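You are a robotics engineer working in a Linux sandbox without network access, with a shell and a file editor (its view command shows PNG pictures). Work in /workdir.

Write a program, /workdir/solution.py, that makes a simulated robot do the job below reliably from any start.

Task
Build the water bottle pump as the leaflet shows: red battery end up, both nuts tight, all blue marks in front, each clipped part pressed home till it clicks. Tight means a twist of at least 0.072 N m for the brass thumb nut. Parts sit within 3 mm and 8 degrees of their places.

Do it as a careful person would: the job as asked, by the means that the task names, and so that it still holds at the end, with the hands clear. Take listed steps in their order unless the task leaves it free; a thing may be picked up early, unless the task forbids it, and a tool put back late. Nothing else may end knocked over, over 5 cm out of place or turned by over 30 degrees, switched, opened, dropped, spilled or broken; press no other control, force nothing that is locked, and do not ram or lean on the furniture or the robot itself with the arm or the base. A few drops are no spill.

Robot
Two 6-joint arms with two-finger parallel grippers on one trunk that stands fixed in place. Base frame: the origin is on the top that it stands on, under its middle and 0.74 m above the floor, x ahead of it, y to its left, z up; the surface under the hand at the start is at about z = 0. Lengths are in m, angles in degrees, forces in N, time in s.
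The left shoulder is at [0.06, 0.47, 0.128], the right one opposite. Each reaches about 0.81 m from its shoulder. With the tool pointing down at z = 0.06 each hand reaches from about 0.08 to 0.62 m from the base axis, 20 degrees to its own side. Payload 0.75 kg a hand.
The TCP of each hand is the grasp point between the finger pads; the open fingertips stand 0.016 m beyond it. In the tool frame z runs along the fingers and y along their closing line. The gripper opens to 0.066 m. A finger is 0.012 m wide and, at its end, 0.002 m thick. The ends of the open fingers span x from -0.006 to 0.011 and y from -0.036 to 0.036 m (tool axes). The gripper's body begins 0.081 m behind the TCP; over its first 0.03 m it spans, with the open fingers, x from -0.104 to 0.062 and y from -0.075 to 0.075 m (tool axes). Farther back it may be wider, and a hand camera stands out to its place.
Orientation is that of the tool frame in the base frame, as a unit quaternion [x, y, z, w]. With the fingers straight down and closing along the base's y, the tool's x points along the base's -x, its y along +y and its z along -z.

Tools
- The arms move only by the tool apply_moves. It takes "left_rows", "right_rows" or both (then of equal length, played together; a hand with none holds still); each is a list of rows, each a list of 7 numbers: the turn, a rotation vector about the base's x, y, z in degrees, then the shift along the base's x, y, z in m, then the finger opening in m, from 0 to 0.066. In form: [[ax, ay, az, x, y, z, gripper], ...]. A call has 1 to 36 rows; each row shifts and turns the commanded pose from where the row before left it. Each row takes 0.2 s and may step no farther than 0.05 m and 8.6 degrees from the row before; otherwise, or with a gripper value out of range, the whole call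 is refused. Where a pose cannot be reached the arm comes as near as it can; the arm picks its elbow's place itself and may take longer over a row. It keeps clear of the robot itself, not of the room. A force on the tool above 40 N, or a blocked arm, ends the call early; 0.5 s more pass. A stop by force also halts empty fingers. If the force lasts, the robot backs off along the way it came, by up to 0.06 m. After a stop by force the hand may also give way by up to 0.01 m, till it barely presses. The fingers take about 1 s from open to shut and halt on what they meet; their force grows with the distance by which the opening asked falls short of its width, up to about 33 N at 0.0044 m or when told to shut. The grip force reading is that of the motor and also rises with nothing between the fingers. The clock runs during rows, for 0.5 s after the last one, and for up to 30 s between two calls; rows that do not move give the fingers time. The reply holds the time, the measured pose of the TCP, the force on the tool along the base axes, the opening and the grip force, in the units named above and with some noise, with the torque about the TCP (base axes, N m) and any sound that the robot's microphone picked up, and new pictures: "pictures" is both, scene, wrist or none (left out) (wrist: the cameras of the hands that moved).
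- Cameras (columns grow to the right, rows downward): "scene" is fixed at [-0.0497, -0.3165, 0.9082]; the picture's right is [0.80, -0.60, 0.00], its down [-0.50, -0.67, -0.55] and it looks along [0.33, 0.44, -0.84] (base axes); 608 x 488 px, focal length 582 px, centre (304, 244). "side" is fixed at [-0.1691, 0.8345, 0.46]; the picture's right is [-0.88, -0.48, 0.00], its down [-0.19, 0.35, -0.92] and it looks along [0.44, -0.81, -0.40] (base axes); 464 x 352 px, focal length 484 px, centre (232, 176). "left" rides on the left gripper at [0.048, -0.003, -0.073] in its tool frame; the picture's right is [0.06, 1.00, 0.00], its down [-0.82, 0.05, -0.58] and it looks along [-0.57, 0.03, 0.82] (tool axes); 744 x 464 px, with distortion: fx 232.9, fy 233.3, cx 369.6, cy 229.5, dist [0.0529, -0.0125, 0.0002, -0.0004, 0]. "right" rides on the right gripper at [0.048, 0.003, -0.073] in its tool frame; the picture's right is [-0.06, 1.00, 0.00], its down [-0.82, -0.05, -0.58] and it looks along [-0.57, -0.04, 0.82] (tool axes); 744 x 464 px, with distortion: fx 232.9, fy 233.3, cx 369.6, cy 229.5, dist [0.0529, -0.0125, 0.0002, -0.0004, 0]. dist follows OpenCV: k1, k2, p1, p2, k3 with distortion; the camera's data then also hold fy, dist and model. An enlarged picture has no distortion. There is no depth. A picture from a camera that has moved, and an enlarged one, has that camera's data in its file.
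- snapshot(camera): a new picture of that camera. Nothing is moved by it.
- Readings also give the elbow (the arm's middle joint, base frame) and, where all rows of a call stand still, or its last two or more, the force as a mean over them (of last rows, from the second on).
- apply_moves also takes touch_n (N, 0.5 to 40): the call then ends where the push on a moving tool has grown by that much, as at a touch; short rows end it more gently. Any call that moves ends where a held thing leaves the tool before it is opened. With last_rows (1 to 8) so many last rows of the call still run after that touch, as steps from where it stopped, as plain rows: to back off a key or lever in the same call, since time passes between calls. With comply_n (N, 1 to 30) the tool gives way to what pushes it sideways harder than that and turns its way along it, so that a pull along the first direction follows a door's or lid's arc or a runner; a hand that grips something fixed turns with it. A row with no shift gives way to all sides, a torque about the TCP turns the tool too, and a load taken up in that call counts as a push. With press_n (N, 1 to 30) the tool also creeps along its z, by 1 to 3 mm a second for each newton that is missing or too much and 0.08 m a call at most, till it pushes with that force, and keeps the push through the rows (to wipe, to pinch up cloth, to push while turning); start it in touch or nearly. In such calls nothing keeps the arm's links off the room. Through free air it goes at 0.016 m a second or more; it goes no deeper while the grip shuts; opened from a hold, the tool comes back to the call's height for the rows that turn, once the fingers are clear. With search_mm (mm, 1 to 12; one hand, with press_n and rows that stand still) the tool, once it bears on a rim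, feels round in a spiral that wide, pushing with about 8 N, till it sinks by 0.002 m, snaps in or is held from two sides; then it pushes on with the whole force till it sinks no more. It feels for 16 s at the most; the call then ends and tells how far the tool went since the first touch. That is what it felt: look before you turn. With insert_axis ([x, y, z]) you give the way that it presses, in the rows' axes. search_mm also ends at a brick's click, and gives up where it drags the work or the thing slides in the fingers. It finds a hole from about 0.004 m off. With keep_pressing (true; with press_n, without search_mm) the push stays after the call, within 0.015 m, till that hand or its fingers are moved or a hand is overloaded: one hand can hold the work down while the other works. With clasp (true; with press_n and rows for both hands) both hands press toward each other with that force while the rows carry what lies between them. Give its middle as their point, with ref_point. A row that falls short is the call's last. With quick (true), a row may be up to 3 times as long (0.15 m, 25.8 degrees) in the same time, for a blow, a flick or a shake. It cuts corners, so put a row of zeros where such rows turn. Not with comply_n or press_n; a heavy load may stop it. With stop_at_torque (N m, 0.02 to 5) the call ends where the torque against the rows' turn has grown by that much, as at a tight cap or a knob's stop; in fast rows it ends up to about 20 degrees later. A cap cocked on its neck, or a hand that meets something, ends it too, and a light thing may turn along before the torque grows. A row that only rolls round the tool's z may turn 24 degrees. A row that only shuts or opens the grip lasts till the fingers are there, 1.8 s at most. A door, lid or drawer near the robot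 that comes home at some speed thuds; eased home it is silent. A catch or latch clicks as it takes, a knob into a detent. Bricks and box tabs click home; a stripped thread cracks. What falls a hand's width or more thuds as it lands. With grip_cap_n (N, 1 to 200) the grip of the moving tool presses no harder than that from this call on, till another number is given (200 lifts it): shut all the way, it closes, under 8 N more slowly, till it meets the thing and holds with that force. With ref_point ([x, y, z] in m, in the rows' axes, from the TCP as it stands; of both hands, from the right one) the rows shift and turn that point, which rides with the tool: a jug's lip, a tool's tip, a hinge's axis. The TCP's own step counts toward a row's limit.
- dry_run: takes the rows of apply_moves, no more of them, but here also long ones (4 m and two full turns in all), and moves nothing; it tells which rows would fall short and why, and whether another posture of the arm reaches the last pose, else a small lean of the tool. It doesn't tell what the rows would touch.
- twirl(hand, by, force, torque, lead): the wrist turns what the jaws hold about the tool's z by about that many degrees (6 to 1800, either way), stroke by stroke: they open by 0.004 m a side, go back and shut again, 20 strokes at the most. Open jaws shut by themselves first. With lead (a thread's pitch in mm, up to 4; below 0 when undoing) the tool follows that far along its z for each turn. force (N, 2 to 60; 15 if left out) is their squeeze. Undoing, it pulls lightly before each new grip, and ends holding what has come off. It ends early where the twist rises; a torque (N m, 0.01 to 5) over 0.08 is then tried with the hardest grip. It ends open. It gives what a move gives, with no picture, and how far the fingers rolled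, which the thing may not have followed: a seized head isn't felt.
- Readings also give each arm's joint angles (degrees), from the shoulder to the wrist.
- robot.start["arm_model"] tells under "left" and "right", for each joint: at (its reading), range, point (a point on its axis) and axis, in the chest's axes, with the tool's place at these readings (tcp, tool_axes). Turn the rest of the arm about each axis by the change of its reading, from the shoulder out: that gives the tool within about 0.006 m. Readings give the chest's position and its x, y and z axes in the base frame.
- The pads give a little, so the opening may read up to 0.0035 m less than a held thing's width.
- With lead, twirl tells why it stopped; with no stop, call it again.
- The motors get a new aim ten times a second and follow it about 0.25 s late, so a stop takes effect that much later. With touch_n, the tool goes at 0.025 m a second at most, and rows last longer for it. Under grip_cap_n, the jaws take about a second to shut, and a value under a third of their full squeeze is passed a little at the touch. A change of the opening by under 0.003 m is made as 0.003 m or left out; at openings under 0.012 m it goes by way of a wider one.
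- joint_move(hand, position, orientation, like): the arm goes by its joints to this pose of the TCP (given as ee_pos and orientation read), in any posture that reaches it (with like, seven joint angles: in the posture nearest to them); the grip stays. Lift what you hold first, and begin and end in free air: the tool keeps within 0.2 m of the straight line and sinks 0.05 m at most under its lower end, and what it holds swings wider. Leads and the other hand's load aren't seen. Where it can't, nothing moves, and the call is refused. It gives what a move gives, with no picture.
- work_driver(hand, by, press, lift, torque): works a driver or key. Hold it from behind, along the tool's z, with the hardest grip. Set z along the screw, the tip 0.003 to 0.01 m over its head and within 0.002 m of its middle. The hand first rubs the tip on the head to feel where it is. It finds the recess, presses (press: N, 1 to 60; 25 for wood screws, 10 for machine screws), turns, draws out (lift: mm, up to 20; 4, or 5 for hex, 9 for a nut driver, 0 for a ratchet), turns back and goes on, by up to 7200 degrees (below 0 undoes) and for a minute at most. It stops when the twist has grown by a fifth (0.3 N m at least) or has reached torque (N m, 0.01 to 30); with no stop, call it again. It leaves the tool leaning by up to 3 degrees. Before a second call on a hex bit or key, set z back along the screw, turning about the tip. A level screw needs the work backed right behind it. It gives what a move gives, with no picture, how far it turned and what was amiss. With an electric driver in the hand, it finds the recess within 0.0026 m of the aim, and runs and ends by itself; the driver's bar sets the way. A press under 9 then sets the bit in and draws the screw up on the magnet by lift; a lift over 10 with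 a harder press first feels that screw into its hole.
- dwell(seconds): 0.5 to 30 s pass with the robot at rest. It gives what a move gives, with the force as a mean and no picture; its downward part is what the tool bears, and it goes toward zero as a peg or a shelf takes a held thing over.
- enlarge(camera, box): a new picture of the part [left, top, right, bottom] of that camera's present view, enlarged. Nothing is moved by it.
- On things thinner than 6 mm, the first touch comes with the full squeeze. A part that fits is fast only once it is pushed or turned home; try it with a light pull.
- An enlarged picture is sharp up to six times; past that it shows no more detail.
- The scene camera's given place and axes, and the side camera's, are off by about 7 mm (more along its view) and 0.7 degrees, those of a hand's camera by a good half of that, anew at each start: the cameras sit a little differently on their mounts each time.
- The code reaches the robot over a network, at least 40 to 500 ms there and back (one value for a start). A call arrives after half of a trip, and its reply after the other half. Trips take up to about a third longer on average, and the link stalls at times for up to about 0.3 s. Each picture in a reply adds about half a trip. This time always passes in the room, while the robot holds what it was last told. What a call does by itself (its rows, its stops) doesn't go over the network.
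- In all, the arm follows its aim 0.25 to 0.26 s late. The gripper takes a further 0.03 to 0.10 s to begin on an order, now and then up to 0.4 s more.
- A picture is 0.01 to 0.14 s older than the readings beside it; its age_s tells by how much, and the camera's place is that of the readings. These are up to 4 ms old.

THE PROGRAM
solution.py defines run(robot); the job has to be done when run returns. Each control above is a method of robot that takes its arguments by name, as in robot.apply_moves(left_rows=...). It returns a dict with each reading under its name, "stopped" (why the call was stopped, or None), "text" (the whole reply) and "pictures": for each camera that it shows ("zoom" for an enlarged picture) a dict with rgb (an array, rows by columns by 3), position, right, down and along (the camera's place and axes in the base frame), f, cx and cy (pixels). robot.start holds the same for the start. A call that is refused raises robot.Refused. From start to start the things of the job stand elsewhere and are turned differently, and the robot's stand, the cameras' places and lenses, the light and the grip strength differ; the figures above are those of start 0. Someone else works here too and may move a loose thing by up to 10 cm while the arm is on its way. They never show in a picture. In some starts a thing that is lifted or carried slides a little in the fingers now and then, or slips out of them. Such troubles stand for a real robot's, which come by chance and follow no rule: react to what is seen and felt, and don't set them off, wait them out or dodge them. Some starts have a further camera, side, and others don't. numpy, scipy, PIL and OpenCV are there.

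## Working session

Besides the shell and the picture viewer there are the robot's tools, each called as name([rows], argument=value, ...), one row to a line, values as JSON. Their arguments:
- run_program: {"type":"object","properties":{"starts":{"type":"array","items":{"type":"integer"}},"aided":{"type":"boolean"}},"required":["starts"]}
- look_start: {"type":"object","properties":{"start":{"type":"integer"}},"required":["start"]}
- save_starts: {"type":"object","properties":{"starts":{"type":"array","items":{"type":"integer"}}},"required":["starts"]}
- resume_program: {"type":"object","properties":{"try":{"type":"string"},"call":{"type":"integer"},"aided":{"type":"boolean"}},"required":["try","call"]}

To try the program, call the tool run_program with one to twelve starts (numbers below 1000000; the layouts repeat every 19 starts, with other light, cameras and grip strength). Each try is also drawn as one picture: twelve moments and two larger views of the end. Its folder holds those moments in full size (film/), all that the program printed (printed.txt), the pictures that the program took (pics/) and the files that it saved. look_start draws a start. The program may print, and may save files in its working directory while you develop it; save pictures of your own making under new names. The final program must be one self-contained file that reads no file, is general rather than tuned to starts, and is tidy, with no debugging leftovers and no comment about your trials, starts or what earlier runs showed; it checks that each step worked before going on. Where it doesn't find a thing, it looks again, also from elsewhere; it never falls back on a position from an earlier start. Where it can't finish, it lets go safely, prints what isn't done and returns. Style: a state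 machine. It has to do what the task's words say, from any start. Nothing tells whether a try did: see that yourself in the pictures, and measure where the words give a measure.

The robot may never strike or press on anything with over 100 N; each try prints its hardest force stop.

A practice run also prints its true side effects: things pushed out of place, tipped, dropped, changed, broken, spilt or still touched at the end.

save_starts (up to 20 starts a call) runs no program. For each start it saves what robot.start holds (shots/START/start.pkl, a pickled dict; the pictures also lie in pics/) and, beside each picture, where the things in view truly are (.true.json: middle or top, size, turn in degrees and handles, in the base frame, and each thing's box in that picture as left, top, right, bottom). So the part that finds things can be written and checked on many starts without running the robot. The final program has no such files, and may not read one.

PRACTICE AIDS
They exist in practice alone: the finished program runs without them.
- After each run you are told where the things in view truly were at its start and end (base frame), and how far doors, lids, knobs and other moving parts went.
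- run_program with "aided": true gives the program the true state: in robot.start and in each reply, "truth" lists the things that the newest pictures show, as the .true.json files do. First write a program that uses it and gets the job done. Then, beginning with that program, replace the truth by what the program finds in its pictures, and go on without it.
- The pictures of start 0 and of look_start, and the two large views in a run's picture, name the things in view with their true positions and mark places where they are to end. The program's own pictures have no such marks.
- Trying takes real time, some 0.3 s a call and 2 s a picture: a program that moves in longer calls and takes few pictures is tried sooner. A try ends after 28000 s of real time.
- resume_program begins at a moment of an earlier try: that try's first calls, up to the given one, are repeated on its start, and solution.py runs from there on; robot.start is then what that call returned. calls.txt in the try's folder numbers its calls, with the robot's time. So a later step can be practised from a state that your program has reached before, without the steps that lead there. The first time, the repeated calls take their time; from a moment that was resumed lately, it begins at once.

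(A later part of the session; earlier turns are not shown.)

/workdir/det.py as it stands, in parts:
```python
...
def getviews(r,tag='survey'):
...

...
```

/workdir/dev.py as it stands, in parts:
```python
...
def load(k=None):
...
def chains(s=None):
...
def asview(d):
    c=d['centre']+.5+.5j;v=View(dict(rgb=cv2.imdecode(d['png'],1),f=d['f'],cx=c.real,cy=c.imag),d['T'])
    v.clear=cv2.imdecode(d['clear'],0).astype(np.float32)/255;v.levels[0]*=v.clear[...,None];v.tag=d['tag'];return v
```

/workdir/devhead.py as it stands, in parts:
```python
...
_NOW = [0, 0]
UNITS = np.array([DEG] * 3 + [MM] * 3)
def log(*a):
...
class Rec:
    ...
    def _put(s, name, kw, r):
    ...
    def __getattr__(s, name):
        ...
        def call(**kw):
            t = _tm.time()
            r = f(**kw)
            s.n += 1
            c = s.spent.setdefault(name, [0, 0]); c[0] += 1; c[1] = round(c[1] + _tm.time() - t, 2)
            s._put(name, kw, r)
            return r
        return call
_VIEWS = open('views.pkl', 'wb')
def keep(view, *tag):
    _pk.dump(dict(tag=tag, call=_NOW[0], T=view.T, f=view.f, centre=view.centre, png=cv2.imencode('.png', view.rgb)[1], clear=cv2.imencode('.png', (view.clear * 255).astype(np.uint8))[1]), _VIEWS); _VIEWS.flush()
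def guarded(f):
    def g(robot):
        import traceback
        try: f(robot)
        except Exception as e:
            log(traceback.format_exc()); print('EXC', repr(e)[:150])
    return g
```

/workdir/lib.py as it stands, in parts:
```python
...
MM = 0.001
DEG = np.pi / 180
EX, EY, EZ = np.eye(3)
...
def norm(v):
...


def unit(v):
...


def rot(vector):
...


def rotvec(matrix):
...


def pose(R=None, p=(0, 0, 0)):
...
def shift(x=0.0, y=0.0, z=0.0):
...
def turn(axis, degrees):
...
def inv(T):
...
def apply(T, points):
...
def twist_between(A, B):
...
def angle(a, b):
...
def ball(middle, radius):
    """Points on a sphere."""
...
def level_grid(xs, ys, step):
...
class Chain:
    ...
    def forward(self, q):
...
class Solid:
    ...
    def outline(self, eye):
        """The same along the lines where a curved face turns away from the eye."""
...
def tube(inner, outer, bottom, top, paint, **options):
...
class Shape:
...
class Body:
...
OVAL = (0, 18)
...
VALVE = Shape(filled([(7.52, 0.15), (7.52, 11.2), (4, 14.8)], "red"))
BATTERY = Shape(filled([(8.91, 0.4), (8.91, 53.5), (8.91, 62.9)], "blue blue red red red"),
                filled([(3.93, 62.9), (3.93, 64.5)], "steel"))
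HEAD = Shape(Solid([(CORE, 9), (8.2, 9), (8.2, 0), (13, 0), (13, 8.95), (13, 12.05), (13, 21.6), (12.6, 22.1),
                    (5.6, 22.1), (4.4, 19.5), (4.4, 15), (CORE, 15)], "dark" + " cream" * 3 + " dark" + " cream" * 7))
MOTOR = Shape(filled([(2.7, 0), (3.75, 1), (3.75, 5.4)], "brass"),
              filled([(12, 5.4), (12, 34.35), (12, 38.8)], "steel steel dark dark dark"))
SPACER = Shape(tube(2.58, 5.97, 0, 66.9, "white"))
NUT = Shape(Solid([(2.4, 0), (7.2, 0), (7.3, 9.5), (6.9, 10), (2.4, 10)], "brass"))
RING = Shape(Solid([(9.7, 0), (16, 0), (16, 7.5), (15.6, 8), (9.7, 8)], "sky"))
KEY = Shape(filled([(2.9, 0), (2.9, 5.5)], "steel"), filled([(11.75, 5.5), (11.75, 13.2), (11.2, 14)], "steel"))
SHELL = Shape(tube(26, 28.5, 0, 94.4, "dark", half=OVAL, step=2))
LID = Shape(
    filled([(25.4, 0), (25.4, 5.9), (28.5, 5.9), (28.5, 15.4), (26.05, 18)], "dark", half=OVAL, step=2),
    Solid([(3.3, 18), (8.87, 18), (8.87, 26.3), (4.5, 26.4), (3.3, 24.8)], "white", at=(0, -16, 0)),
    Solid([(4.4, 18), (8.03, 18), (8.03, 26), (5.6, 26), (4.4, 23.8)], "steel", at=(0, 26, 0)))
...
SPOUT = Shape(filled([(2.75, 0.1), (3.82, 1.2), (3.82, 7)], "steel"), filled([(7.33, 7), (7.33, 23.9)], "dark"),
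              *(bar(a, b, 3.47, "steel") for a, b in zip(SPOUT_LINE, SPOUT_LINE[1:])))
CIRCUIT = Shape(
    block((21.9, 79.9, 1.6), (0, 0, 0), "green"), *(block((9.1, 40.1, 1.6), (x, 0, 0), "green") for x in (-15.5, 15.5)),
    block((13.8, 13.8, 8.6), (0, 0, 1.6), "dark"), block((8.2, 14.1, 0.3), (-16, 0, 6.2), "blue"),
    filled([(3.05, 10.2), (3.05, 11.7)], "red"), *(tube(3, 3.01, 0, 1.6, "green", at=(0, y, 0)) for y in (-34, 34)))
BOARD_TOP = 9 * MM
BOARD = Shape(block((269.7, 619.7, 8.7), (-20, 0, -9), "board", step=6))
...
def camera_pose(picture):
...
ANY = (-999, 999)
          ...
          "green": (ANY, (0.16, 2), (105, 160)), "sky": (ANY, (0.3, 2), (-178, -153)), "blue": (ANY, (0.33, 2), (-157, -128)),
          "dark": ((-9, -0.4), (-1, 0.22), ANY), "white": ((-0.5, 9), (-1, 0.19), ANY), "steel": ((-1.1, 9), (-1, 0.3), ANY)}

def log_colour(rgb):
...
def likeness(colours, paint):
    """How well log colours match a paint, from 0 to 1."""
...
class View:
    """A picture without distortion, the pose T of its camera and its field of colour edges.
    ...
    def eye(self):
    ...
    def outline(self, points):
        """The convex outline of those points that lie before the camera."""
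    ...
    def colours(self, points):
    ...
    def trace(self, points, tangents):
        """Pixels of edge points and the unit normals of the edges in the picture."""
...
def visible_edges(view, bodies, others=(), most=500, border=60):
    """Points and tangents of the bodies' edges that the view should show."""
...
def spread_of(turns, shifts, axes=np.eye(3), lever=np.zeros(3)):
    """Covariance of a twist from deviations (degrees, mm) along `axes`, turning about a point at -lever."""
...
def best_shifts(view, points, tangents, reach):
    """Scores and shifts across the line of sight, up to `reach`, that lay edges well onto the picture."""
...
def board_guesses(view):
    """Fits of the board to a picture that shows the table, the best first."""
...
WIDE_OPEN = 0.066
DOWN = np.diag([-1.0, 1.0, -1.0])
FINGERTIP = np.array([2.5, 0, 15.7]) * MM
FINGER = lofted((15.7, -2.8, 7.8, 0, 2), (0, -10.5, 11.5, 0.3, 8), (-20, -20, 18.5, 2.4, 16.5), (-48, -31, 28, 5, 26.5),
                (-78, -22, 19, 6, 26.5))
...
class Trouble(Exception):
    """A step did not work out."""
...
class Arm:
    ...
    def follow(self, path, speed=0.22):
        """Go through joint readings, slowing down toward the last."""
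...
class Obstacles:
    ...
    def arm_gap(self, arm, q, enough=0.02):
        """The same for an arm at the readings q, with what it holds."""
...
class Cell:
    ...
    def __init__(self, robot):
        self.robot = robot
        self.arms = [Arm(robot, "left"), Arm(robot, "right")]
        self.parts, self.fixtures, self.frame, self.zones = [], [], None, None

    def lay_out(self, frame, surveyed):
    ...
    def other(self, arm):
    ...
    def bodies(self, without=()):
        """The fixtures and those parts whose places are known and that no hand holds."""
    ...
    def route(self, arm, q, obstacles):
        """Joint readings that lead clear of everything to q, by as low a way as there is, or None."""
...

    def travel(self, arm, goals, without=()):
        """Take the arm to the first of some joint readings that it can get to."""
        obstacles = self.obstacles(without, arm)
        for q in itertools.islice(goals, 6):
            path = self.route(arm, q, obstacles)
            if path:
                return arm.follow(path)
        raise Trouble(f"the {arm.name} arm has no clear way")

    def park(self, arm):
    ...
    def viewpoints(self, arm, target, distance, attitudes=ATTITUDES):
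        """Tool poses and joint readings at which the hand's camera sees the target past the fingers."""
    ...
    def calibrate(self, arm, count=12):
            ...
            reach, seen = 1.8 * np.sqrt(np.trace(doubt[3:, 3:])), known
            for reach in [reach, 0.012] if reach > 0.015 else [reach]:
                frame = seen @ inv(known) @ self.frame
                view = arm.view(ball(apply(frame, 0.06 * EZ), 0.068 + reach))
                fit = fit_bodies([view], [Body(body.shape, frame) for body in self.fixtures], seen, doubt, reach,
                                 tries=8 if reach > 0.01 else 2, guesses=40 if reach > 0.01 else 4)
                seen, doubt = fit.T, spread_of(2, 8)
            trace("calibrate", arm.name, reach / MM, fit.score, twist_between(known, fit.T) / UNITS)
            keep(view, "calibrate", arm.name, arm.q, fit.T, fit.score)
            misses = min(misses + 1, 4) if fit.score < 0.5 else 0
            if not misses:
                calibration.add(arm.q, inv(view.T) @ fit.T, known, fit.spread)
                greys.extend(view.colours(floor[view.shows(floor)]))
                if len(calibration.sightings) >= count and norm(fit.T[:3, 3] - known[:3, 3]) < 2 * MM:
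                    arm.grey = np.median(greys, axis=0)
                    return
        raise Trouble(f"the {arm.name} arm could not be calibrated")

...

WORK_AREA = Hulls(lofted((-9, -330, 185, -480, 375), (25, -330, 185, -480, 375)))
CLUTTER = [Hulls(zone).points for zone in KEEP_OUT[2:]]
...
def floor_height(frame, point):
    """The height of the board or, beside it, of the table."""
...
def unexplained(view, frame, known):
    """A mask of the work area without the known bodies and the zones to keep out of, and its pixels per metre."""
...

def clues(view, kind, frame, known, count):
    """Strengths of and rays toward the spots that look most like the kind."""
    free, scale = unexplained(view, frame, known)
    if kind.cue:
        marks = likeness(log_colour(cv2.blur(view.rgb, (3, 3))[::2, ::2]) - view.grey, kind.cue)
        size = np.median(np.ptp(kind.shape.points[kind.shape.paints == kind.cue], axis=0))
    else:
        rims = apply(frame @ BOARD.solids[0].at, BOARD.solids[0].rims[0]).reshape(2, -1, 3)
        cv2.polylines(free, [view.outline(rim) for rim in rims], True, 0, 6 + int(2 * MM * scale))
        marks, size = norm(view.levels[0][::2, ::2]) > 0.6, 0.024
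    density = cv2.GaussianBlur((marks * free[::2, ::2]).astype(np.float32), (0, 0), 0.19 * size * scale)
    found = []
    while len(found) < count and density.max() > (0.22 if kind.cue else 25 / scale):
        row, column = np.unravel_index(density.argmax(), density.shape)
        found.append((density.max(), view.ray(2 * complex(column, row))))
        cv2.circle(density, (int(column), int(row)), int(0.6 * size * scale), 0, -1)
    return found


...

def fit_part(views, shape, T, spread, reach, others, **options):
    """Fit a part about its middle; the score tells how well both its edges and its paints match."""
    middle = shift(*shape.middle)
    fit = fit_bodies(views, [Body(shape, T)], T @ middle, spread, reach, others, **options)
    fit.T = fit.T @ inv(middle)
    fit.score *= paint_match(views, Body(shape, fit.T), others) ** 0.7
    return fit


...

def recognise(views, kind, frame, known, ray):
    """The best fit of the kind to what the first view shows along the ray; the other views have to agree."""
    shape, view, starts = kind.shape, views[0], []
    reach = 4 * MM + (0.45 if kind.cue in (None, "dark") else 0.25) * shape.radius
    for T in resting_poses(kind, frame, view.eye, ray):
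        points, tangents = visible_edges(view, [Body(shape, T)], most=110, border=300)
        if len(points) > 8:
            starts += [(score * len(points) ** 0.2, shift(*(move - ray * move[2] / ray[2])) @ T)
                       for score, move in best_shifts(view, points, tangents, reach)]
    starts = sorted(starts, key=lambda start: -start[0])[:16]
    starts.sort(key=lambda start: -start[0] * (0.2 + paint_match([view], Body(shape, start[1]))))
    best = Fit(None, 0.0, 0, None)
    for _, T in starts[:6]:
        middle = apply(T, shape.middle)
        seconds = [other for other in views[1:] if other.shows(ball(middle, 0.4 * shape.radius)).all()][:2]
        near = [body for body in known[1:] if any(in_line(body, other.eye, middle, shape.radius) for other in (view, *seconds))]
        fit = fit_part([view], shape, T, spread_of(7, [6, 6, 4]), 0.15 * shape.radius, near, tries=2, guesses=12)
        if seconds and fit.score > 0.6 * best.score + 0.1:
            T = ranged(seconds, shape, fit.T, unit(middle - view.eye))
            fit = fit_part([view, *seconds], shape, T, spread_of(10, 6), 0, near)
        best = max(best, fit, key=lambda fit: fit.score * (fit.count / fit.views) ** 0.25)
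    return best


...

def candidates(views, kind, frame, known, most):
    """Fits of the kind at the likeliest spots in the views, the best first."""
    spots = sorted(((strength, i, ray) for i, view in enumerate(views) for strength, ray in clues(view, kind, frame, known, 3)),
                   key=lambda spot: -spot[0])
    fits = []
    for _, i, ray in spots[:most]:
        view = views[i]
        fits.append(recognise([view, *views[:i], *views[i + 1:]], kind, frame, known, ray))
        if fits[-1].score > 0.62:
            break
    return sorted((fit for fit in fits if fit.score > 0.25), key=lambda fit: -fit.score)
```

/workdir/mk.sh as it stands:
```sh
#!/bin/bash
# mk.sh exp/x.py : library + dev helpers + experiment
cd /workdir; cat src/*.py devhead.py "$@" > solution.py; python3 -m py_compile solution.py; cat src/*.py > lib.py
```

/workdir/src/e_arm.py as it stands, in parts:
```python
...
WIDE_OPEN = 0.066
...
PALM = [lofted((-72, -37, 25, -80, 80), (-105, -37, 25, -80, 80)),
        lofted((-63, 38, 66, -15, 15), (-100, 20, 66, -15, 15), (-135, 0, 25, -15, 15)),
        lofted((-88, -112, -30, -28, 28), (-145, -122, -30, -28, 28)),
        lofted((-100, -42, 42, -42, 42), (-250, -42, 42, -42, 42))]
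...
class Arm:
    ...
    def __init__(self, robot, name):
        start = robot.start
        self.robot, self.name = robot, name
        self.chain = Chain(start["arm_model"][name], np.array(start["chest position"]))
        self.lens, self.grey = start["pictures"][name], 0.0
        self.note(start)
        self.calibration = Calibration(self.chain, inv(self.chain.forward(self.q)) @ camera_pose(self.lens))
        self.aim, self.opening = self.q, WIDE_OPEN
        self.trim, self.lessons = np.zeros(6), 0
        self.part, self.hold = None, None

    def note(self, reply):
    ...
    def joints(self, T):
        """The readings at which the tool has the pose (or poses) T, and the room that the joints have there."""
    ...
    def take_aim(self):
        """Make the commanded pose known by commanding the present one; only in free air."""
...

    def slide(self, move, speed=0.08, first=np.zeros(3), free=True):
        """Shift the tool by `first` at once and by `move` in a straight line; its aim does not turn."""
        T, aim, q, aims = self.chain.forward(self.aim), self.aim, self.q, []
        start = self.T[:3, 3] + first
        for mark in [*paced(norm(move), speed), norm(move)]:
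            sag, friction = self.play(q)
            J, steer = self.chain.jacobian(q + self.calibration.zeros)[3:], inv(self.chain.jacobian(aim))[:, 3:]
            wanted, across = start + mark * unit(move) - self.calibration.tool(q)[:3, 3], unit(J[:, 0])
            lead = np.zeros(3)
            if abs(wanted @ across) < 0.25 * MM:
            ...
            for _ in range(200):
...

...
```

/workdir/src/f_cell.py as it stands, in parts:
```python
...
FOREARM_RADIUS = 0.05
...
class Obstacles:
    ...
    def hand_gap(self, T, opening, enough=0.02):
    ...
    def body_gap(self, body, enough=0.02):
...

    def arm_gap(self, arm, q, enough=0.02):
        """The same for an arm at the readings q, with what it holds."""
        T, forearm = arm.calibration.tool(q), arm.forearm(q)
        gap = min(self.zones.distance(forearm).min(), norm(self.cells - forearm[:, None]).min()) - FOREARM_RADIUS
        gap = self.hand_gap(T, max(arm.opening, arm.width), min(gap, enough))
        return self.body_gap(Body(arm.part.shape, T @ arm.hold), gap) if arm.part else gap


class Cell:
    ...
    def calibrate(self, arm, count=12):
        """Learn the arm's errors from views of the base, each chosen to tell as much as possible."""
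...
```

View /workdir/v/a.png

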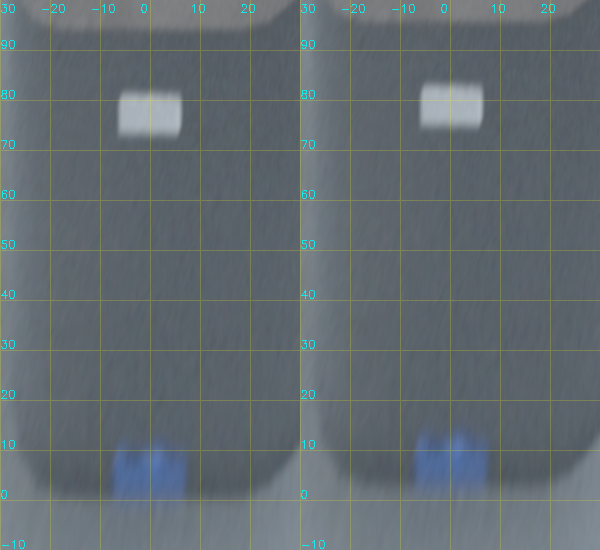

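```bash
cd /workdir && python3 - <<'E'
s=open('src/c_parts.py').read()
s=s.replace('''SHELL = Shape(tube(26, 28.5, 0, 94.4, "dark", half=OVAL, step=2))''','''SHELL = Shape(tube(26, 28.5, 0, 94.4, "dark gloss", half=OVAL, step=2))
SHELL_MARK = np.array([(-28.7, y, z) for y in range(-5, 6, 2) for z in (3, 5.5, 8)]) * MM''').replace('"dark gloss"','"gloss gloss gloss dark"')
open('src/c_parts.py','w').write(s)
s=open('src/d_vision.py').read()
s=s.replace('''"steel": ((-1.1, 9), (-1, 0.3), ANY)}''','''"steel": ((-1.1, 9), (-1, 0.3), ANY),
          "gloss": ((-9, 0.1), (-1, 0.25), ANY)}''')
open('src/d_vision.py','w').write(s)
E
cat > src/c_tkinds.py <<'E'


FINGERTIP = np.array([2.5, 0, 15.7]) * MM
DOWN = np.diag([-1.0, 1.0, -1.0])


@dataclass(eq=False)
class Grasp:
    """The tool's pose in a part's frame; only a `final` grasp will do for fitting the part."""
    T: np.ndarray
    width: float
    cost: float
    final: bool


def grasps(point, width, bites, pitches, facings=(0,), final=True, offset=2):
    """Grasps of a point (mm) that the fingertips pass by each bite, pitched either way about the closing line."""
    return [Grasp(shift(*np.array(point) * MM) @ turn(EZ, facing) @ turn(EY, pitch) @ pose(DOWN)
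                  @ shift(-offset * MM, 0, bite * MM - FINGERTIP[2]), width * MM, 0.25 * rank, final)
            for rank, bite in enumerate(bites) for facing in facings for pitch in sorted({*pitches, *np.negative(pitches)})]


@dataclass(eq=False)
class Kind:
    """What there is to know of a kind of part.

    `cue` is the paint that gives it away (None: only its edges do), `tilts` are the ways in which it may be found,
    `rests` those in which it may be put down, and `entry` is how far above its seat (mm) it first meets the pump."""
    shape: Shape
    cue: str
    tilts: tuple
    rests: tuple
    entry: float
    grasps: list
    round: bool = True


FLATS = (90, 270)
UPRIGHT, TURNING = (0, 15, 30, 45), (40, 50, 70, 90, 110, 130, 140, 165)
KINDS = dict(
    valve=Kind(VALVE, "red", (0, 25, 90, 180), (0, 90), 6.1,
               grasps((0, 0, 9), 15, (3.5,), UPRIGHT) + grasps((0, 0, 6), 15, (3,), TURNING, final=False)),
    battery=Kind(BATTERY, "red", (0, 90, 180), (0, 90), 14,
                 grasps((0, 0, 54), 17.8, (7, 3.5), UPRIGHT) + grasps((0, 0, 32), 17.8, (4,), TURNING, final=False)),
    head=Kind(HEAD, "cream", (0, 25, 90, 155, 180), (0, 90), 9,
              grasps((0, 0, 13), 26, (7, 4), UPRIGHT) + grasps((0, 0, 11), 26, (7, 3), TURNING, final=False)),
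    motor=Kind(MOTOR, None, (0, 90, 180), (90,), 5.4,
               grasps((0, 0, 26), 24, (7, 4), UPRIGHT) + grasps((0, 0, 22), 24, (6,), TURNING, final=False)),
    spacer=Kind(SPACER, None, (0, 90), (0, 90), 77,
                grasps((0, 0, 57), 11.9, (7, 3), (0, 15, 30)) + grasps((0, 0, 45), 11.9, (3.5, 2), TURNING, final=False)),
    circuit=Kind(CIRCUIT, "green", (0, 160), (0,), 10,
                 grasps((0, 0, 0.8), 40.1, (7, 0.5), (0, 15), FLATS)
                 + grasps((0, 0, 6), 13.8, (3,), (0, 20), (0, 180), final=False), round=False),
    nut=Kind(NUT, "brass", (0, 90), (0,), 8.5,
             grasps((0, 0, 6), 14.5, (4,), (0,), offset=0) + grasps((0, 0, 6.5), 14.5, (3, 1.5), (0, 20, 40, 50), final=False)),
    shell=Kind(SHELL, "dark", (0, -90), (0, 90, -90), 6,
               grasps((0, 0, 82), 57, (7,), (0, 15, 30), FLATS)
               + [grasp for y in (-45.2, 45.2) for z, pitches in ((84, (20, 35, 45, 55)), (10.4, (125, 135, 145, 160)))
                  for grasp in grasps((0, y, z), 3.5, (5,), pitches, (0, 180), final=False)], round=False),
    lid=Kind(LID, "dark", (0, 180), (0,), 5.9, grasps((0, 0, 11), 57, (4, 2), (0, 15, 30), FLATS), round=False),
    spout=Kind(SPOUT, None, (0, 90, -90), (96, -96), 7,
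               grasps((0, 0, 15.5), 14.7, (6,), UPRIGHT, FLATS) + grasps((0, 0, 15.5), 14.7, (3.5,), (55, 65, 90), (0, 180)),
               round=False),
    ring=Kind(RING, "sky", (0, 25, 90), (0,), 8.3, grasps((0, 0, 5), 32, (3.5, 1.8), UPRIGHT)),
    key=Kind(KEY, None, (0, 30, 90, 180), (0,), 5.5, grasps((0, 0, 10), 23.5, (3.5, 2), UPRIGHT)))

# The leaflet's steps: each part and its seat in the base's frame.
STEPS = [("valve", 11, 39.8), ("battery", -15.5, 39.55), ("head", 11, 45.9), ("motor", 11, 62.6), ("spacer", 34, 39.95),
         ("spacer", -34, 39.95), ("circuit", 0, 106.85), ("nut", 34, 108.45), ("nut", -34, 108.45), ("shell", 0, 33.95),
         ("lid", 0, 122.45), ("spout", 26, 141.45), ("ring", -16, 140.45), ("key", -16, 143.25)]


@dataclass(eq=False)
class Part(Body):
    """A part of the kit; its pose is None while it is not known."""
    name: str = ""
    fitted: bool = False
    mark_seen: bool = False

    @property
    def kind(self):
        return KINDS[self.name]
E
python3 - <<'E'
s=open('/workdir/src/e_arm.py').read()
s=s.replace("DOWN = np.diag([-1.0, 1.0, -1.0])\nFINGERTIP = np.array([2.5, 0, 15.7]) * MM\n","")
open('/workdir/src/e_arm.py','w').write(s)
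s=open('/workdir/src/g_find.py').read()
i=s.index("def clues(");j=s.index("def fit_part(")
s=s[:i]+'''def clues(view, cue, frame, known):
    """Strengths of and rays toward the unexplained spots that have most of a paint or, without one, most edges."""
    free, scale = unexplained(view, frame, known)
    if cue:
        marks = likeness(log_colour(cv2.blur(view.rgb, (3, 3))[::2, ::2]) - view.grey, cue)
    else:
        rims = apply(frame @ BOARD.solids[0].at, BOARD.solids[0].rims[0]).reshape(2, -1, 3)
        cv2.polylines(free, [view.outline(rim) for rim in rims], True, 0, 4 + int(1.5 * MM * scale))
        marks = cv2.dilate(np.uint8(norm(view.levels[0]) * free > 0.6), np.ones((1 + int(1.2 * MM * scale),) * 2))[::2, ::2]
    size = CUES[cue] * scale
    density = cv2.GaussianBlur((marks * free[::2, ::2]).astype(np.float32), (0, 0), 0.19 * size)
    found = []
    while len(found) < 5 and density.max() > 0.2:
        row, column = np.unravel_index(density.argmax(), density.shape)
        found.append((density.max(), view.ray(2 * complex(column, row))))
        cv2.circle(density, (int(column), int(row)), int(0.6 * size), 0, -1)
    return found


def placings(kind, frame, view, ray):
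    """Scores and poses of ways in which the kind could lie with its telling paint on the ray."""
    shape = kind.shape
    anchors = [shape.points[shape.paints == kind.cue].mean(0)] if kind.cue else [
        part.mean(0) for part in np.array_split(shape.points, int(1 + shape.radius / 0.02))]
    reach = 4 * MM + (0.45 if kind.cue in (None, "dark") else 0.25) * shape.radius
    for tilt in kind.tilts:
        yaws = 1 if kind.round and tilt % 180 == 0 else int(np.clip(shape.radius / 0.0012, 12, 36))
        for yaw in np.arange(yaws) * 360 / yaws:
            edges = None
            for anchor in anchors:
                T = turn(EZ, yaw) @ turn(EY, tilt) @ shift(*-anchor)
                height, place = -apply(T, shape.hull)[:, 2].min(), frame[:3, 3]
                for _ in range(2):
                    place = view.eye + ray * (floor_height(frame, place) + height - view.eye[2]) / ray[2]
                T = shift(*place) @ T
                if edges is None:
                    edges, origin = visible_edges(view, [Body(shape, T)], most=80, border=300), T[:3, 3]
                if edges.shape[1] > 8:
                    for score, move in best_shifts(view, edges[0] + T[:3, 3] - origin, edges[1], reach):
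                        yield score * edges.shape[1] ** 0.2, shift(*(move - ray * move[2] / ray[2])) @ T


'''+s[j:]
i=s.index("def recognise(");j=s.index("    starts.sort(key")
s=s[:i]+'''def merit(fit):
    """A fit's worth beside fits of other shapes or poses: the more edges it explains, the better."""
    return fit.score * (fit.count / fit.views) ** 0.25


def recognise(views, kind, frame, known, ray):
    """The best fit of the kind to what the first view shows along the ray; the other views have to agree."""
    shape, view = kind.shape, views[0]
    starts = sorted(placings(kind, frame, view, ray), key=lambda start: -start[0])[:16]
'''+s[j:]
s=s.replace("best = max(best, fit, key=lambda fit: fit.score * (fit.count / fit.views) ** 0.25)","best = max(best, fit, key=merit)")
s=s.replace("WORK_AREA =","# The cues in the order of search, each with the size of its spots.\nCUES = {\"green\": 0.04, \"red\": 0.015, \"sky\": 0.03, \"brass\": 0.014, \"cream\": 0.024, \"dark\": 0.056, None: 0.024}\nWORK_AREA =")
i=s.index("def candidates(")
s=s[:i]+'''TILES = [(x, y, 0) for y, way in ((0.26, 1), (0, -1), (-0.26, 1)) for x in (-0.19, -0.04, 0.11)[::way]]
SLANTS = [EZ, *(rot(EZ * way * DEG) @ unit(np.array([-0.5, 0, 1])) for way in (0, 120, 240))]


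class Scout(Cell):
    """A cell that can find its parts."""

    def nearest_arm(self, target):
        return min(self.arms, key=lambda arm: norm(target - arm.chain.shoulder))

    def look(self, arm, target, radius, distance, cost):
        """A view of a ball round the target; `cost` rates the camera's attitudes and its directions from the target."""
        self.park(self.other(arm))
        obstacles = self.obstacles(arm=arm)
        for farther in (0, 0.04, 0.1):
            poses, q = self.viewpoints(arm, target, distance + farther)
            costs = cost(poses[:, :3, :3], unit((poses @ arm.calibration.mount)[:, :3, 3] - target))
            q = q[np.argsort(costs + 0.15 * np.abs(q - arm.q).max(1))[:150]]
            if self.travel(arm, (goal for goal in q if obstacles.arm_gap(arm, goal) > 0.012), must=farther == 0.1):
                return arm.view(ball(target, radius))

    def overlook(self, target, slant=EZ):
        """A wide view of the table round the target."""
        return self.look(self.nearest_arm(target), target, 0.105, 0.38,
                         lambda R, ways: 2 * norm(ways - slant) - 0.7 * np.abs(R[:, 1, 1]))

    def identify(self, views):
        """Give the missing parts the poses that best explain spots in the views."""
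        for cue in CUES:
            tried = []
            while len(tried) < 12:
                missing = {part.name: part for part in self.parts if part.T is None and part.kind.cue == cue}
                known = self.bodies()
                spots = [(strength, view, ray) for view in (views if missing else [])
                         for strength, ray in clues(view, cue, self.frame, known)
                         if not any(view is old and angle(ray, old_ray) < 2 * DEG for old, old_ray in tried)]
                if not spots:
                    break
                _, view, ray = max(spots, key=lambda spot: spot[0])
                tried.append((view, ray))
                ordered = sorted(views, key=lambda other: other is not view)
                fit, part = max(((recognise(ordered, part.kind, self.frame, known, ray), part) for part in missing.values()),
                                key=lambda pair: merit(pair[0]))
                trace("identify", part.name, fit.score, fit.views, None if fit.T is None else fit.T[:3, 3] / MM)
                if fit.score > 0.33:
                    part.T, part.mark_seen = fit.T, False

    def survey(self):
        self.identify([self.overlook(apply(self.frame, tile)) for tile in TILES])
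        self.lay_out(self.frame, surveyed=True)

    def search(self, part, focus):
        """Look for a missing part, from the focus outward and then again from other sides."""
        tiles = sorted(apply(self.frame, TILES), key=lambda tile: norm(tile - focus))
        for slant in SLANTS:
            views = []
            for target in [focus * [1, 1, 0], *tiles]:
                views = [self.overlook(target, slant)]
                self.identify(views)
                if part.T is not None:
                    return
        raise Trouble(f"the {part.name} is nowhere to be seen")

    def close_ups(self, arm, body, margin):
        """Two close views of a body from well apart."""
        radius, distance = body.shape.radius + margin, 0.13 + 1.6 * body.shape.radius
        others = [other for other in self.bodies([body])[1:] if norm(other.middle - body.middle) < other.shape.radius + 0.1]

        def hidden(ways):
            points = body.middle + ways[:, None] * np.arange(0.01, 0.16, 0.01)[:, None]
            return sum((other.distance(points.reshape(-1, 3), 0.008).reshape(len(ways), -1).min(1) < 0.007) for other in others)

        first = self.look(arm, body.middle, radius, distance, lambda R, ways: hidden(ways) + 2 * np.abs(ways[:, 2] - 0.85))
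        before = unit(first.eye - body.middle)
        return [first, self.look(arm, body.middle, radius, distance, lambda R, ways: hidden(ways) + np.abs(ways[:, 2] - 0.8)
                                 + 2.5 * np.maximum(ways @ before - 0.55, 0))]

    def inspect(self, part):
        """Measure a loose part's pose closely; it is missing again if it is not where it was thought to be."""
        middle, others = part.middle, self.bodies([part])
        arm = self.nearest_arm(middle)
        views = self.close_ups(arm, part, 0.012)
        fits = [fit_part(views, part.shape, part.T, spread_of(10, 4), 6 * MM, others[1:], guesses=12),
                *(recognise(views[::way], part.kind, self.frame, others, unit(middle - views[::way][0].eye)) for way in (1, -1))]
        fit = max(fits, key=lambda fit: merit(fit) * fit.views)
        trace("inspect", part.name, [(round(f.score, 2), f.count, f.views) for f in fits], twist_between(part.T, fit.T) / UNITS)
        keep(views, "inspect", part.name, fit.T)
        part.T = fit.T if fit.score > 0.33 and fit.views == 2 else None
        if part.T is None:
            self.search(part, middle)
            raise Trouble(f"the {part.name} was not where it was expected")
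        if part.name == "shell":
            self.find_mark(arm, part, views)

    def find_mark(self, arm, part, views):
        """The shell looks the same four ways round but for its blue mark, which may be underneath."""
        ends = shift(*SHELL.middle) @ turn(EX, 180) @ shift(*-SHELL.middle)
        part.mark_seen = False
        for side in (part.T, part.T @ turn(EZ, 180)):
            outward = -side[:3, 0]
            if outward[2] < -0.5:
                continue
            face = part.middle + SHELL.high[0] * outward
            view = max(views, key=lambda view: unit(view.eye - face) @ outward)
            if unit(view.eye - face) @ outward < 0.3:
                view = self.look(arm, face, 0.07, 0.25, lambda R, ways: 2 * norm(ways - unit(outward + EZ)))
            for T in (side, side @ ends):
                blue = likeness(view.colours(apply(T, SHELL_MARK)), "blue").mean()
                trace("mark", blue, unit(view.eye - face) @ outward)
                keep([view], "mark", part.name, T)
                if blue > 0.3:
                    part.T, part.mark_seen = T, True
                    return
'''
open('/workdir/src/g_find.py','w').write(s)
s=open('/workdir/src/f_cell.py').read()
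s=s.replace('''    def travel(self, arm, goals, without=()):
        """Take the arm to the first of some joint readings that it can get to."""
        obstacles = self.obstacles(without, arm)
        for q in itertools.islice(goals, 6):
            path = self.route(arm, q, obstacles)
            if path:
                return arm.follow(path)
        raise Trouble(f"the {arm.name} arm has no clear way")''','''    def travel(self, arm, goals, must=True):
        """Take the arm to the first of some joint readings that it can get to; tell whether it got to one."""
        obstacles = self.obstacles(arm=arm)
        for q in itertools.islice(goals, 6):
            path = self.route(arm, q, obstacles)
            if path:
                arm.follow(path)
                return True
        if must:
            raise Trouble(f"the {arm.name} arm has no clear way")
        return False''')
s=s.replace("self.parts, self.fixtures, self.frame, self.zones = [], [], None, None","self.parts = [Part(KINDS[name].shape, None, name) for name, _, _ in STEPS]\n        self.fixtures, self.frame, self.zones = [], None, None")
s=s.replace('keep(view, "calibrate", arm.name, arm.q, fit.T, fit.score)\n            ','')
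open('/workdir/src/f_cell.py','w').write(s)
E
cat > t5.py <<'E'
from det import *
lib.trace=lambda *a:o.append(f'{a[1]}:{a[2]:.2f}/{a[3]}')
for r in sys.argv[1:]:
    V=getviews(r);o=[];t=time.process_time()
    c=Scout.__new__(Scout);c.arms=[];c.parts=[Part(KINDS[n].shape,None,n) for n,_,_ in STEPS];c.lay_out(F,True)
    c.identify(V);print(r,round(time.process_time()-t),*o);o=[]
    for p in c.parts:
        if p.T is None: o.append(p.name+' MISSING');continue
        g=min([g for g in Gs if g['run']==r and p.name in g['name']],key=lambda g:norm(g['p']-p.middle));e=norm(apply(g['T'],p.shape.middle)-p.middle)/MM;a=angle(p.T[:3,2],g["T"][:3,2])/DEG
        if e>4 or a>15:o.append(f'{p.name}({e:.0f},{a:.0f})')
    print('   ',*o)
E
export OMP_NUM_THREADS=1 OPENBLAS_NUM_THREADS=1;cat src/*.py > lib.py; (python3 t5.py 13:0 13:2 13:6 > /tmp/a.txt &  python3 t5.py 13:11 13:13 13:15 > /tmp/b.txt; wait); cat /tmp/a.txt /tmp/b.txt
```

```text
13:0 10 circuit:0.65/3 valve:0.74/2 battery:0.75/2 ring:0.80/1 nut:0.68/3 nut:0.64/3 head:0.72/1 shell:0.67/2 lid:0.66/2 motor:0.59/1 spout:0.41/1 key:0.73/1 spacer:0.66/2 spacer:0.70/1
    spout(12,4)
13:2 10 circuit:0.53/2 valve:0.80/1 battery:0.61/2 ring:0.76/2 nut:0.59/3 nut:0.61/3 head:0.52/2 shell:0.55/2 lid:0.56/2 spout:0.34/1 motor:0.44/2 key:0.73/1 spacer:0.64/1 spacer:0.56/2
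    circuit(10,176) shell(1,179) spout(8,13)
13:6 12 circuit:0.70/2 valve:0.72/2 battery:0.75/2 ring:0.80/1 nut:0.64/3 nut:0.62/1 head:0.78/1 shell:0.32/2 shell:0.61/2 lid:0.63/2 motor:0.48/2 spout:0.57/2 spacer:0.62/1 spacer:0.64/1 key:0.71/1
    nut(5,4)
13:11 11 circuit:0.62/3 valve:0.78/1 battery:0.58/2 ring:0.87/1 nut:0.60/3 nut:0.69/2 head:0.64/2 shell:0.79/1 lid:0.19/1 lid:0.68/1 motor:0.46/1 spout:0.58/1 key:0.74/1 spacer:0.79/1 spacer:0.72/1
    shell(4,178) spout(7,1) key(3,29)
13:13 13 circuit:0.68/2 valve:0.80/1 battery:0.75/2 ring:0.72/2 nut:0.57/2 nut:0.67/2 head:0.62/2 shell:0.60/2 lid:0.61/2 motor:0.51/3 key:0.75/1 spout:0.70/1 spacer:0.68/2 spacer:0.65/1
    shell(1,179) ring(3,20) key(4,27)
13:15 12 circuit:0.72/2 valve:0.78/1 battery:0.79/2 ring:0.74/2 nut:0.64/3 nut:0.67/3 head:0.67/2 shell:0.72/1 lid:0.57/2 motor:0.50/3 spout:0.44/1 key:0.41/1 spacer:0.70/2 spacer:0.74/1
    spacer(8,12) key(3,49)
```

```bash
cd /workdir && python3 - <<'E'
s=open('src/c_tkinds.py').read()
s=s.replace('"green", (0, 160)','"green", (0,)')
open('src/c_tkinds.py','w').write(s)
s=open('src/g_find.py').read()
s=s.replace('''        for cue in CUES:
            tried = []''','''        keep(views, "identify", [(p.name, p.T) for p in self.parts], self.frame)
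        for cue in CUES:
            tried = []''')
s=s.replace('''            views = []
            for target in [focus * [1, 1, 0], *tiles]:
                views = [self.overlook(target, slant)]
                self.identify(views)
''','''            for target in [focus * [1, 1, 0], *tiles]:
                self.identify([self.overlook(target, slant)])
''')
open('src/g_find.py','w').write(s)
s=open('devhead.py').read()
i=s.index("def keep(");j=s.index("def guarded")
s=s[:i]+'''def keep(views, *tag):
    _pk.dump(dict(tag=tag, call=_NOW[0], views=[dict(T=v.T, f=v.f, centre=v.centre, grey=v.grey, png=cv2.imencode('.png', v.rgb)[1], clear=cv2.imencode('.png', (v.clear * 255).astype(np.uint8))[1], tag=tag) for v in views]), _VIEWS); _VIEWS.flush()
_SKIP = ('robot', 'arms', 'parts', 'fixtures', 'zones', 'chain', 'calibration', 'part', 'reply', 'q', 'width', 'shape')
def checkpoint(c, name):
    own = lambda o: {k: v for k, v in vars(o).items() if k not in _SKIP and type(v).__module__ in ('builtins', 'numpy') and not callable(v)}
    _pk.dump(dict(cell=own(c), parts=[own(p) for p in c.parts], arms=[(own(a), own(a.calibration), a.part and c.parts.index(a.part)) for a in c.arms]), open(f'ck_{_NOW[0]}.pkl', 'wb'))
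    log('CHECKPOINT', name)
def restore(cls, robot, path):
    d = _pk.load(open(path, 'rb'))
    s0 = _pk.load(open('/workdir/shots/1/start.pkl', 'rb'))
    robot.start = {**s0, **robot.start, 'arm_model': s0['arm_model'], 'pictures': s0['pictures']}
    robot.n = _NOW[0] = int(path.split('_')[-1][:-4])
    c = cls(robot); vars(c).update(d['cell']); c.lay_out(c.frame, True)
    for p, v in zip(c.parts, d['parts']): vars(p).update(v)
    for a, (v, w, i) in zip(c.arms, d['arms']):
        vars(a).update(v); vars(a.calibration).update(w); a.part = None if i is None else c.parts[i]
    return c
'''+s[j:]
s=s.replace("""            s._put(name, kw, r)
            return r""","""            s._put(name, kw, r)
            if r.get('stopped') or 'sound' in r.get('text', '').lower() or name not in ('apply_moves', 'enlarge') or len(kw) > 1 and name == 'apply_moves':
                log('   >', name, {k: v for k, v in kw.items() if 'rows' not in k and k not in ('position', 'like', 'orientation')}, r.get('stopped'), [l for l in r['text'].splitlines() if not l.startswith(('left_', 'right_', 'chest', 'time_s'))])
            return r""")
open('devhead.py','w').write(s)
s=open('dev.py').read()
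s=s.replace("v.tag=d['tag'];return v","v.tag=d['tag'];v.grey=d.get('grey',0);return v")
open('dev.py','w').write(s)
E
python3 - <<'E'
import pickle,numpy as np
for s in (1,2,3):
    d=pickle.load(open(f'/workdir/shots/{s}/start.pkl','rb'));print(d['arm_model']['left']['point'][1],d['arm_model']['right']['point'][1],d['chest position'])
print(list(d))
import sys;sys.path.insert(0,'/workdir')
from dev import *
for s in (1,2,3):
    c=chains(pickle.load(open(f'/workdir/shots/{s}/start.pkl','rb')))['left'];print(c.upper,c.fore,c.hand,c.crook/DEG,c.limits.T/DEG)
E
```

```text
[0.06, 0.47, 0.0] [0.06, -0.47, 0.0] [0.0001, -0.0001, 0.1279]
[0.06, 0.47, 0.0] [0.06, -0.47, 0.0] [0.0001, -0.0, 0.1279]
[0.06, 0.47, 0.0] [0.06, -0.47, 0.0] [-0.0001, 0.0001, 0.1279]
['stopped', 'text', 'time_s', 'left_ee_pos', 'left_orientation', 'left_contact_force', 'left_ft_torque', 'left_grip_width', 'left_grip_force', 'left_joint angles', 'left_elbow', 'right_ee_pos', 'right_orientation', 'right_contact_force', 'right_ft_torque', 'right_grip_width', 'right_grip_force', 'right_joint angles', 'right_elbow', 'chest position', 'chest axes', 'pictures', 'arm_model']
0.3058652971489247 0.2999484955788243 0.19964859127977838 11.2369515705406 [[-175. -104.    2. -175. -105. -175.]
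 [ 175.   70.  178.  175.  126.  175.]]
0.30591484109143835 0.29999089986197913 0.1997438860140655 11.231338462011042 [[-175. -104.    2. -175. -105. -175.]
 [ 175.   70.  178.  175.  126.  175.]]
0.305902942123805 0.2999736821789538 0.19974411130243613 11.231795314374981 [[-175. -104.    2. -175. -105. -175.]
 [ 175.   70.  178.  175.  126.  175.]]
```

```bash
cd /workdir && python3 - <<'E'
s=open('devhead.py').read()
s=s.replace("(own(a), own(a.calibration), a.part","(own(a), own(a.calibration), vars(a.chain), a.part").replace("for a, (v, w, i) in","for a, (v, w, ch, i) in").replace("vars(a.calibration).update(w);","vars(a.calibration).update(w); vars(a.chain).update(ch); a.note(robot.start);")
open('devhead.py','w').write(s)
s=open('src/c_tkinds.py').read()
s=s.replace('''    name: str = ""
''','''    name: str
    seat: np.ndarray
''')
open('src/c_tkinds.py','w').write(s)
s=open('src/f_cell.py').read()
s=s.replace("[Part(KINDS[name].shape, None, name) for name, _, _ in STEPS]","[Part(KINDS[name].shape, None, name, shift(0, y * MM, z * MM)) for name, y, z in STEPS]")
open('src/f_cell.py','w').write(s)
s=open('src/e_arm.py').read()
s=s.replace("self.part, self.hold = None, None","self.part, self.hold, self.final = None, None, False")
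s=s.replace('''    @property
    def load(self):
        """What the hand holds, in the tool's frame."""
        return Body(self.part.shape, self.hold) if self.part else None
''','''    @property
    def load(self):
        return Body(self.part.shape, self.T @ self.hold)
''')
s=s.replace('''    def slide(self, move, speed=0.08, first=np.zeros(3), free=True):
        """Shift the tool by `first` at once and by `move` in a straight line; its aim does not turn."""
        T, aim, q, aims = self.chain.forward(self.aim), self.aim, self.q, []
''','''    def slide(self, move, speed=0.08, first=np.zeros(3), free=True):
        """Shift the tool by `first` at once and by `move` in a straight line; its aim does not turn."""
        T, aim, q, aims = self.chain.forward(self.aim), self.aim, self.q, []
''')
open('src/e_arm.py','w').write(s)
E
sed -i 's/Part(KINDS\[n\].shape,None,n)/Part(KINDS[n].shape,None,n,None)/' t5.py
cat > src/h_plan.py <<'E'


# ---------------------------------------------------------------------------
# Planning: which hand takes a part how, and where it has to be put down on the way
# ---------------------------------------------------------------------------

STANDOFF = 0.035
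SPINS = np.array([turn(EZ, spin) for spin in range(0, 360, 15)])
SHELL_TURNS = [shift(*SHELL.middle) @ flip @ shift(*-SHELL.middle) for flip in (np.eye(4), *(turn(axis, 180) for axis in np.eye(3)))]
HERE, SEAT = 0, 1


@dataclass
class Touch:
    """A hand on a part whose pose is T, and how wide the hand opens there."""
    arm: Arm
    grasp: Grasp
    T: np.ndarray
    at_seat: bool
    opening: float = 0.0

    @property
    def tool(self):
        return self.T @ self.grasp.T


class Planner:
    """The cheapest chain of grasps from where a part is to its seat; room is only checked along promising chains."""

    REGRASP = 0.9

    def __init__(self, cell, part, seat):
        self.cell, self.part, self.obstacles = cell, part, cell.obstacles([part])
        self.holder = next((arm for arm in cell.arms if arm.part is part), None)
        self.stations = np.array([self.holder.load.T if self.holder else part.T, seat, *self.rests()])
        self.spins = SPINS if part.kind.round else SPINS[:1]
        self.pairs = list(itertools.product(cell.arms, part.kind.grasps))
        if self.holder:
            self.pairs.insert(0, (self.holder, Grasp(inv(self.holder.hold), self.holder.width + MM, 0, self.holder.final)))
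        self.costs = np.stack([self.rough_costs(arm, grasp) for arm, grasp in self.pairs], axis=1)
        self.checked = {}
        if self.holder:
            self.costs[HERE] = np.inf
            self.costs[HERE, 0, 0], self.checked[HERE, 0, 0] = 0, None

    def rests(self):
        """Poses in which the part could be put down at a few free spots."""
        frame, shape, spots = self.cell.frame, self.part.shape, []
        grid = apply(frame, level_grid((-0.21, 0.08), (-0.24, 0.25), 0.015))
        gaps = norm((grid[:, None] - self.obstacles.cells)[..., :2]).min(1)
        stretch = np.max([norm((grid - arm.chain.shoulder)[:, :2]) for arm in self.cell.arms], axis=0)
        for spot in grid[np.argsort(0.4 * stretch - np.minimum(gaps, shape.radius + 0.04) + 0.3 * np.abs(grid[:, 0] - 0.25))]:
            heights = {floor_height(frame, point) for point in ball(spot, 0.5 * shape.radius + 0.008)}
            if len(heights) == 1 and all(norm(spot - other) > 0.06 for other in spots):
                spots.append(np.r_[spot[:2], heights.pop()])
            if len(spots) == 7:
                break
        for tilt in self.part.kind.rests:
            for yaw in range(0, 1 if self.part.kind.round and tilt == 0 else 360, 20):
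                T = turn(EZ, yaw) @ turn(EY, tilt) @ shift(*-shape.middle)
                T = shift(z=-apply(T, shape.hull)[:, 2].min()) @ T
                yield from (shift(*spot) @ T for spot in spots)

    def rough_costs(self, arm, grasp):
        """The costs of a grasp for each station and spin, from the tool's tilt and the joints' room alone."""
        tools = self.stations[:, None] @ self.spins @ grasp.T
        tilts = np.arccos(np.clip(-tools[..., 2, 2], -1, 1)) / (45 * DEG)
        lowest = (tools[..., 2, :3] @ np.vstack(PALM).T).min(-1) + tools[..., 2, 3]
        room = np.zeros_like(tilts)
        possible = (lowest > 4 * MM) & (tilts < 1.6)
        if possible.any():
            room[possible] = arm.joints(tools[possible])[1]
        costs = np.where(room > 3 * DEG, 0.3 * tilts ** 2 + np.exp(-np.abs(room) / (9 * DEG)) + grasp.cost, np.inf)
        costs[SEAT] += tilts[SEAT] ** 2 if grasp.final else np.inf
        return costs

    def extra_cost(self, touch):
        """What the lack of room round a touch adds to its cost; this also chooses its opening."""
        arm, tool, obstacles = touch.arm, touch.tool, self.obstacles
        above = shift(z=STANDOFF + touch.at_seat * self.part.kind.entry * MM) @ tool
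        way = np.array([shift(z=2 * MM) @ tool, tool @ shift(z=-0.015), tool @ shift(z=-STANDOFF), shift(z=0.018) @ tool, above])
        q, room = arm.joints(way)
        if room.min() < 2 * DEG or obstacles.forearm_gap(arm, q[0]) < 0:
            return np.inf
        gaps = {}
        for margin in np.array([3] if touch.at_seat else [7, 4.5, 2.5]) * MM:
            opening = float(np.clip(touch.grasp.width + 2 * margin, 0.013, WIDE_OPEN))
            gap = (opening - touch.grasp.width) / 2
            if gap > max(gaps.values(), default=0) and obstacles.hand_gap(tool, opening, MM) > 0:
                gaps[opening] = min(obstacles.hand_gap(T, opening, gap) for T in way)
        gap = max(gaps.values(), default=0)
        if gap < 0.7 * MM:
            return np.inf
        touch.opening = max(gaps, key=gaps.get)
        return 2 * np.exp(-gap / (2 * MM))

    def check(self, station, pair, spin):
        touch = self.checked[station, pair, spin] = Touch(*self.pairs[pair], self.stations[station] @ self.spins[spin], station == SEAT)
        if station > SEAT and self.obstacles.body_gap(Body(self.part.shape, shift(z=0.004) @ touch.T), 0.004) < 0.0035:
            self.costs[station] = np.inf
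        else:
            self.costs[station, pair, spin] += self.extra_cost(touch)

    def cheapest(self):
        """The stations and pairs along the cheapest chain."""
        edges = self.costs.min(2)
        to_go, steps = edges[SEAT], []
        for _ in range(3):
            onward = edges + to_go
            via = edges + onward.min(1, keepdims=True) + self.REGRASP
            via[HERE], via[SEAT] = np.inf, edges[SEAT]
            to_go = via.min(0)
            steps.insert(0, (via.argmin(0), onward.argmin(1)))
        pair = (edges[HERE] + to_go).argmin()
        if not np.isfinite(edges[HERE, pair] + to_go[pair]):
            raise Trouble(f"there is no way to bring the {self.part.name} to its seat")
        chain = [(HERE, pair)]
        for stations, pairs in steps:
            station = stations[pair]
            if station == SEAT:
                break
            chain += [(station, pair), (station, pairs[station])]
            pair = pairs[station]
        return chain + [(SEAT, pair)]

    def plan(self):
        """The touches along the way: taking hold and letting go in turn."""
        while True:
            keys = [(station, pair, self.costs[station, pair].argmin()) for station, pair in self.cheapest()]
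            unchecked = [key for key in keys if key not in self.checked]
            if not unchecked:
                self.total = sum(self.costs[key] for key in keys) + self.REGRASP * len(keys) / 2
                trace("plan", self.part.name, len(self.checked), self.total, *[describe(self.checked[key]) for key in keys])
                return [self.checked[key] for key in keys]
            for key in unchecked:
                self.check(*key)
E
python3 - <<'E'
s=open('/workdir/src/f_cell.py').read()
s=s.replace('''    def arm_gap(self, arm, q, enough=0.02):
        """The same for an arm at the readings q, with what it holds."""
        T, forearm = arm.calibration.tool(q), arm.forearm(q)
        gap = min(self.zones.distance(forearm).min(), norm(self.cells - forearm[:, None]).min()) - FOREARM_RADIUS
        gap = self.hand_gap(T, max(arm.opening, arm.width), min(gap, enough))
''','''    def forearm_gap(self, arm, q):
        forearm = arm.forearm(q)
        return min(self.zones.distance(forearm).min(), norm(self.cells - forearm[:, None]).min()) - FOREARM_RADIUS

    def arm_gap(self, arm, q, enough=0.02):
        """The same for an arm at the readings q, with what it holds."""
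        T = arm.calibration.tool(q)
        gap = self.hand_gap(T, max(arm.opening, arm.width), min(self.forearm_gap(arm, q), enough))
''')
open('/workdir/src/f_cell.py','w').write(s)
s=open('/workdir/src/g_find.py').read()
s=s.replace("        ends = shift(*SHELL.middle) @ turn(EX, 180) @ shift(*-SHELL.middle)\n","").replace("side @ ends","side @ SHELL_TURNS[1]")
open('/workdir/src/g_find.py','w').write(s)
d='''def describe(t):
    if t is None: return 'held'
    z = t.tool[:3, 2]; x = t.tool[:3, 0]
    return f"{t.arm.name[0]}({t.tool[0,3]*100:.0f},{t.tool[1,3]*100:.0f} t{angle(z,-EZ)/DEG:.0f}@{np.arctan2(z[1],z[0])/DEG:.0f} x@{np.arctan2(x[1],x[0])/DEG:.0f} p{angle(t.grasp.T[:3,2],-EZ)/DEG:.0f} c{t.grasp.cost} o{(t.opening-t.grasp.width)*500:.1f})"
'''
open('/workdir/devhead.py','a').write(d)
open('/workdir/dev.py','a').write(d+'lib.describe=describe\n')
E
cat > exp/s2.py <<'E'
@guarded
def run(robot):
    robot=Rec(robot);p=robot.start['pictures']['scene']
    T=board_guesses(View(p,camera_pose(p)))[0].T
    F=pose(rot(EZ*rotvec(T)[2]),[*T[:2,3],BOARD_TOP])
    c=Scout(robot);c.lay_out(F,False);L,R=c.arms
    R.take_aim();L.take_aim()
    c.park(L);c.calibrate(R);c.park(R);c.calibrate(L)
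    c.survey();checkpoint(c,'surveyed')
    for part in c.parts:
        if part.name in ('valve','battery','nut','spacer','circuit') and part.T is not None: continue
        for _ in range(2):
            try:
                if part.T is None: c.search(part,apply(F,[.08,-.2,0]))
                c.inspect(part);break
            except Trouble as e: log('TROUBLE',e)
    checkpoint(c,'inspected')
E
./mk.sh exp/s2.py
```

```text
(no output)
```

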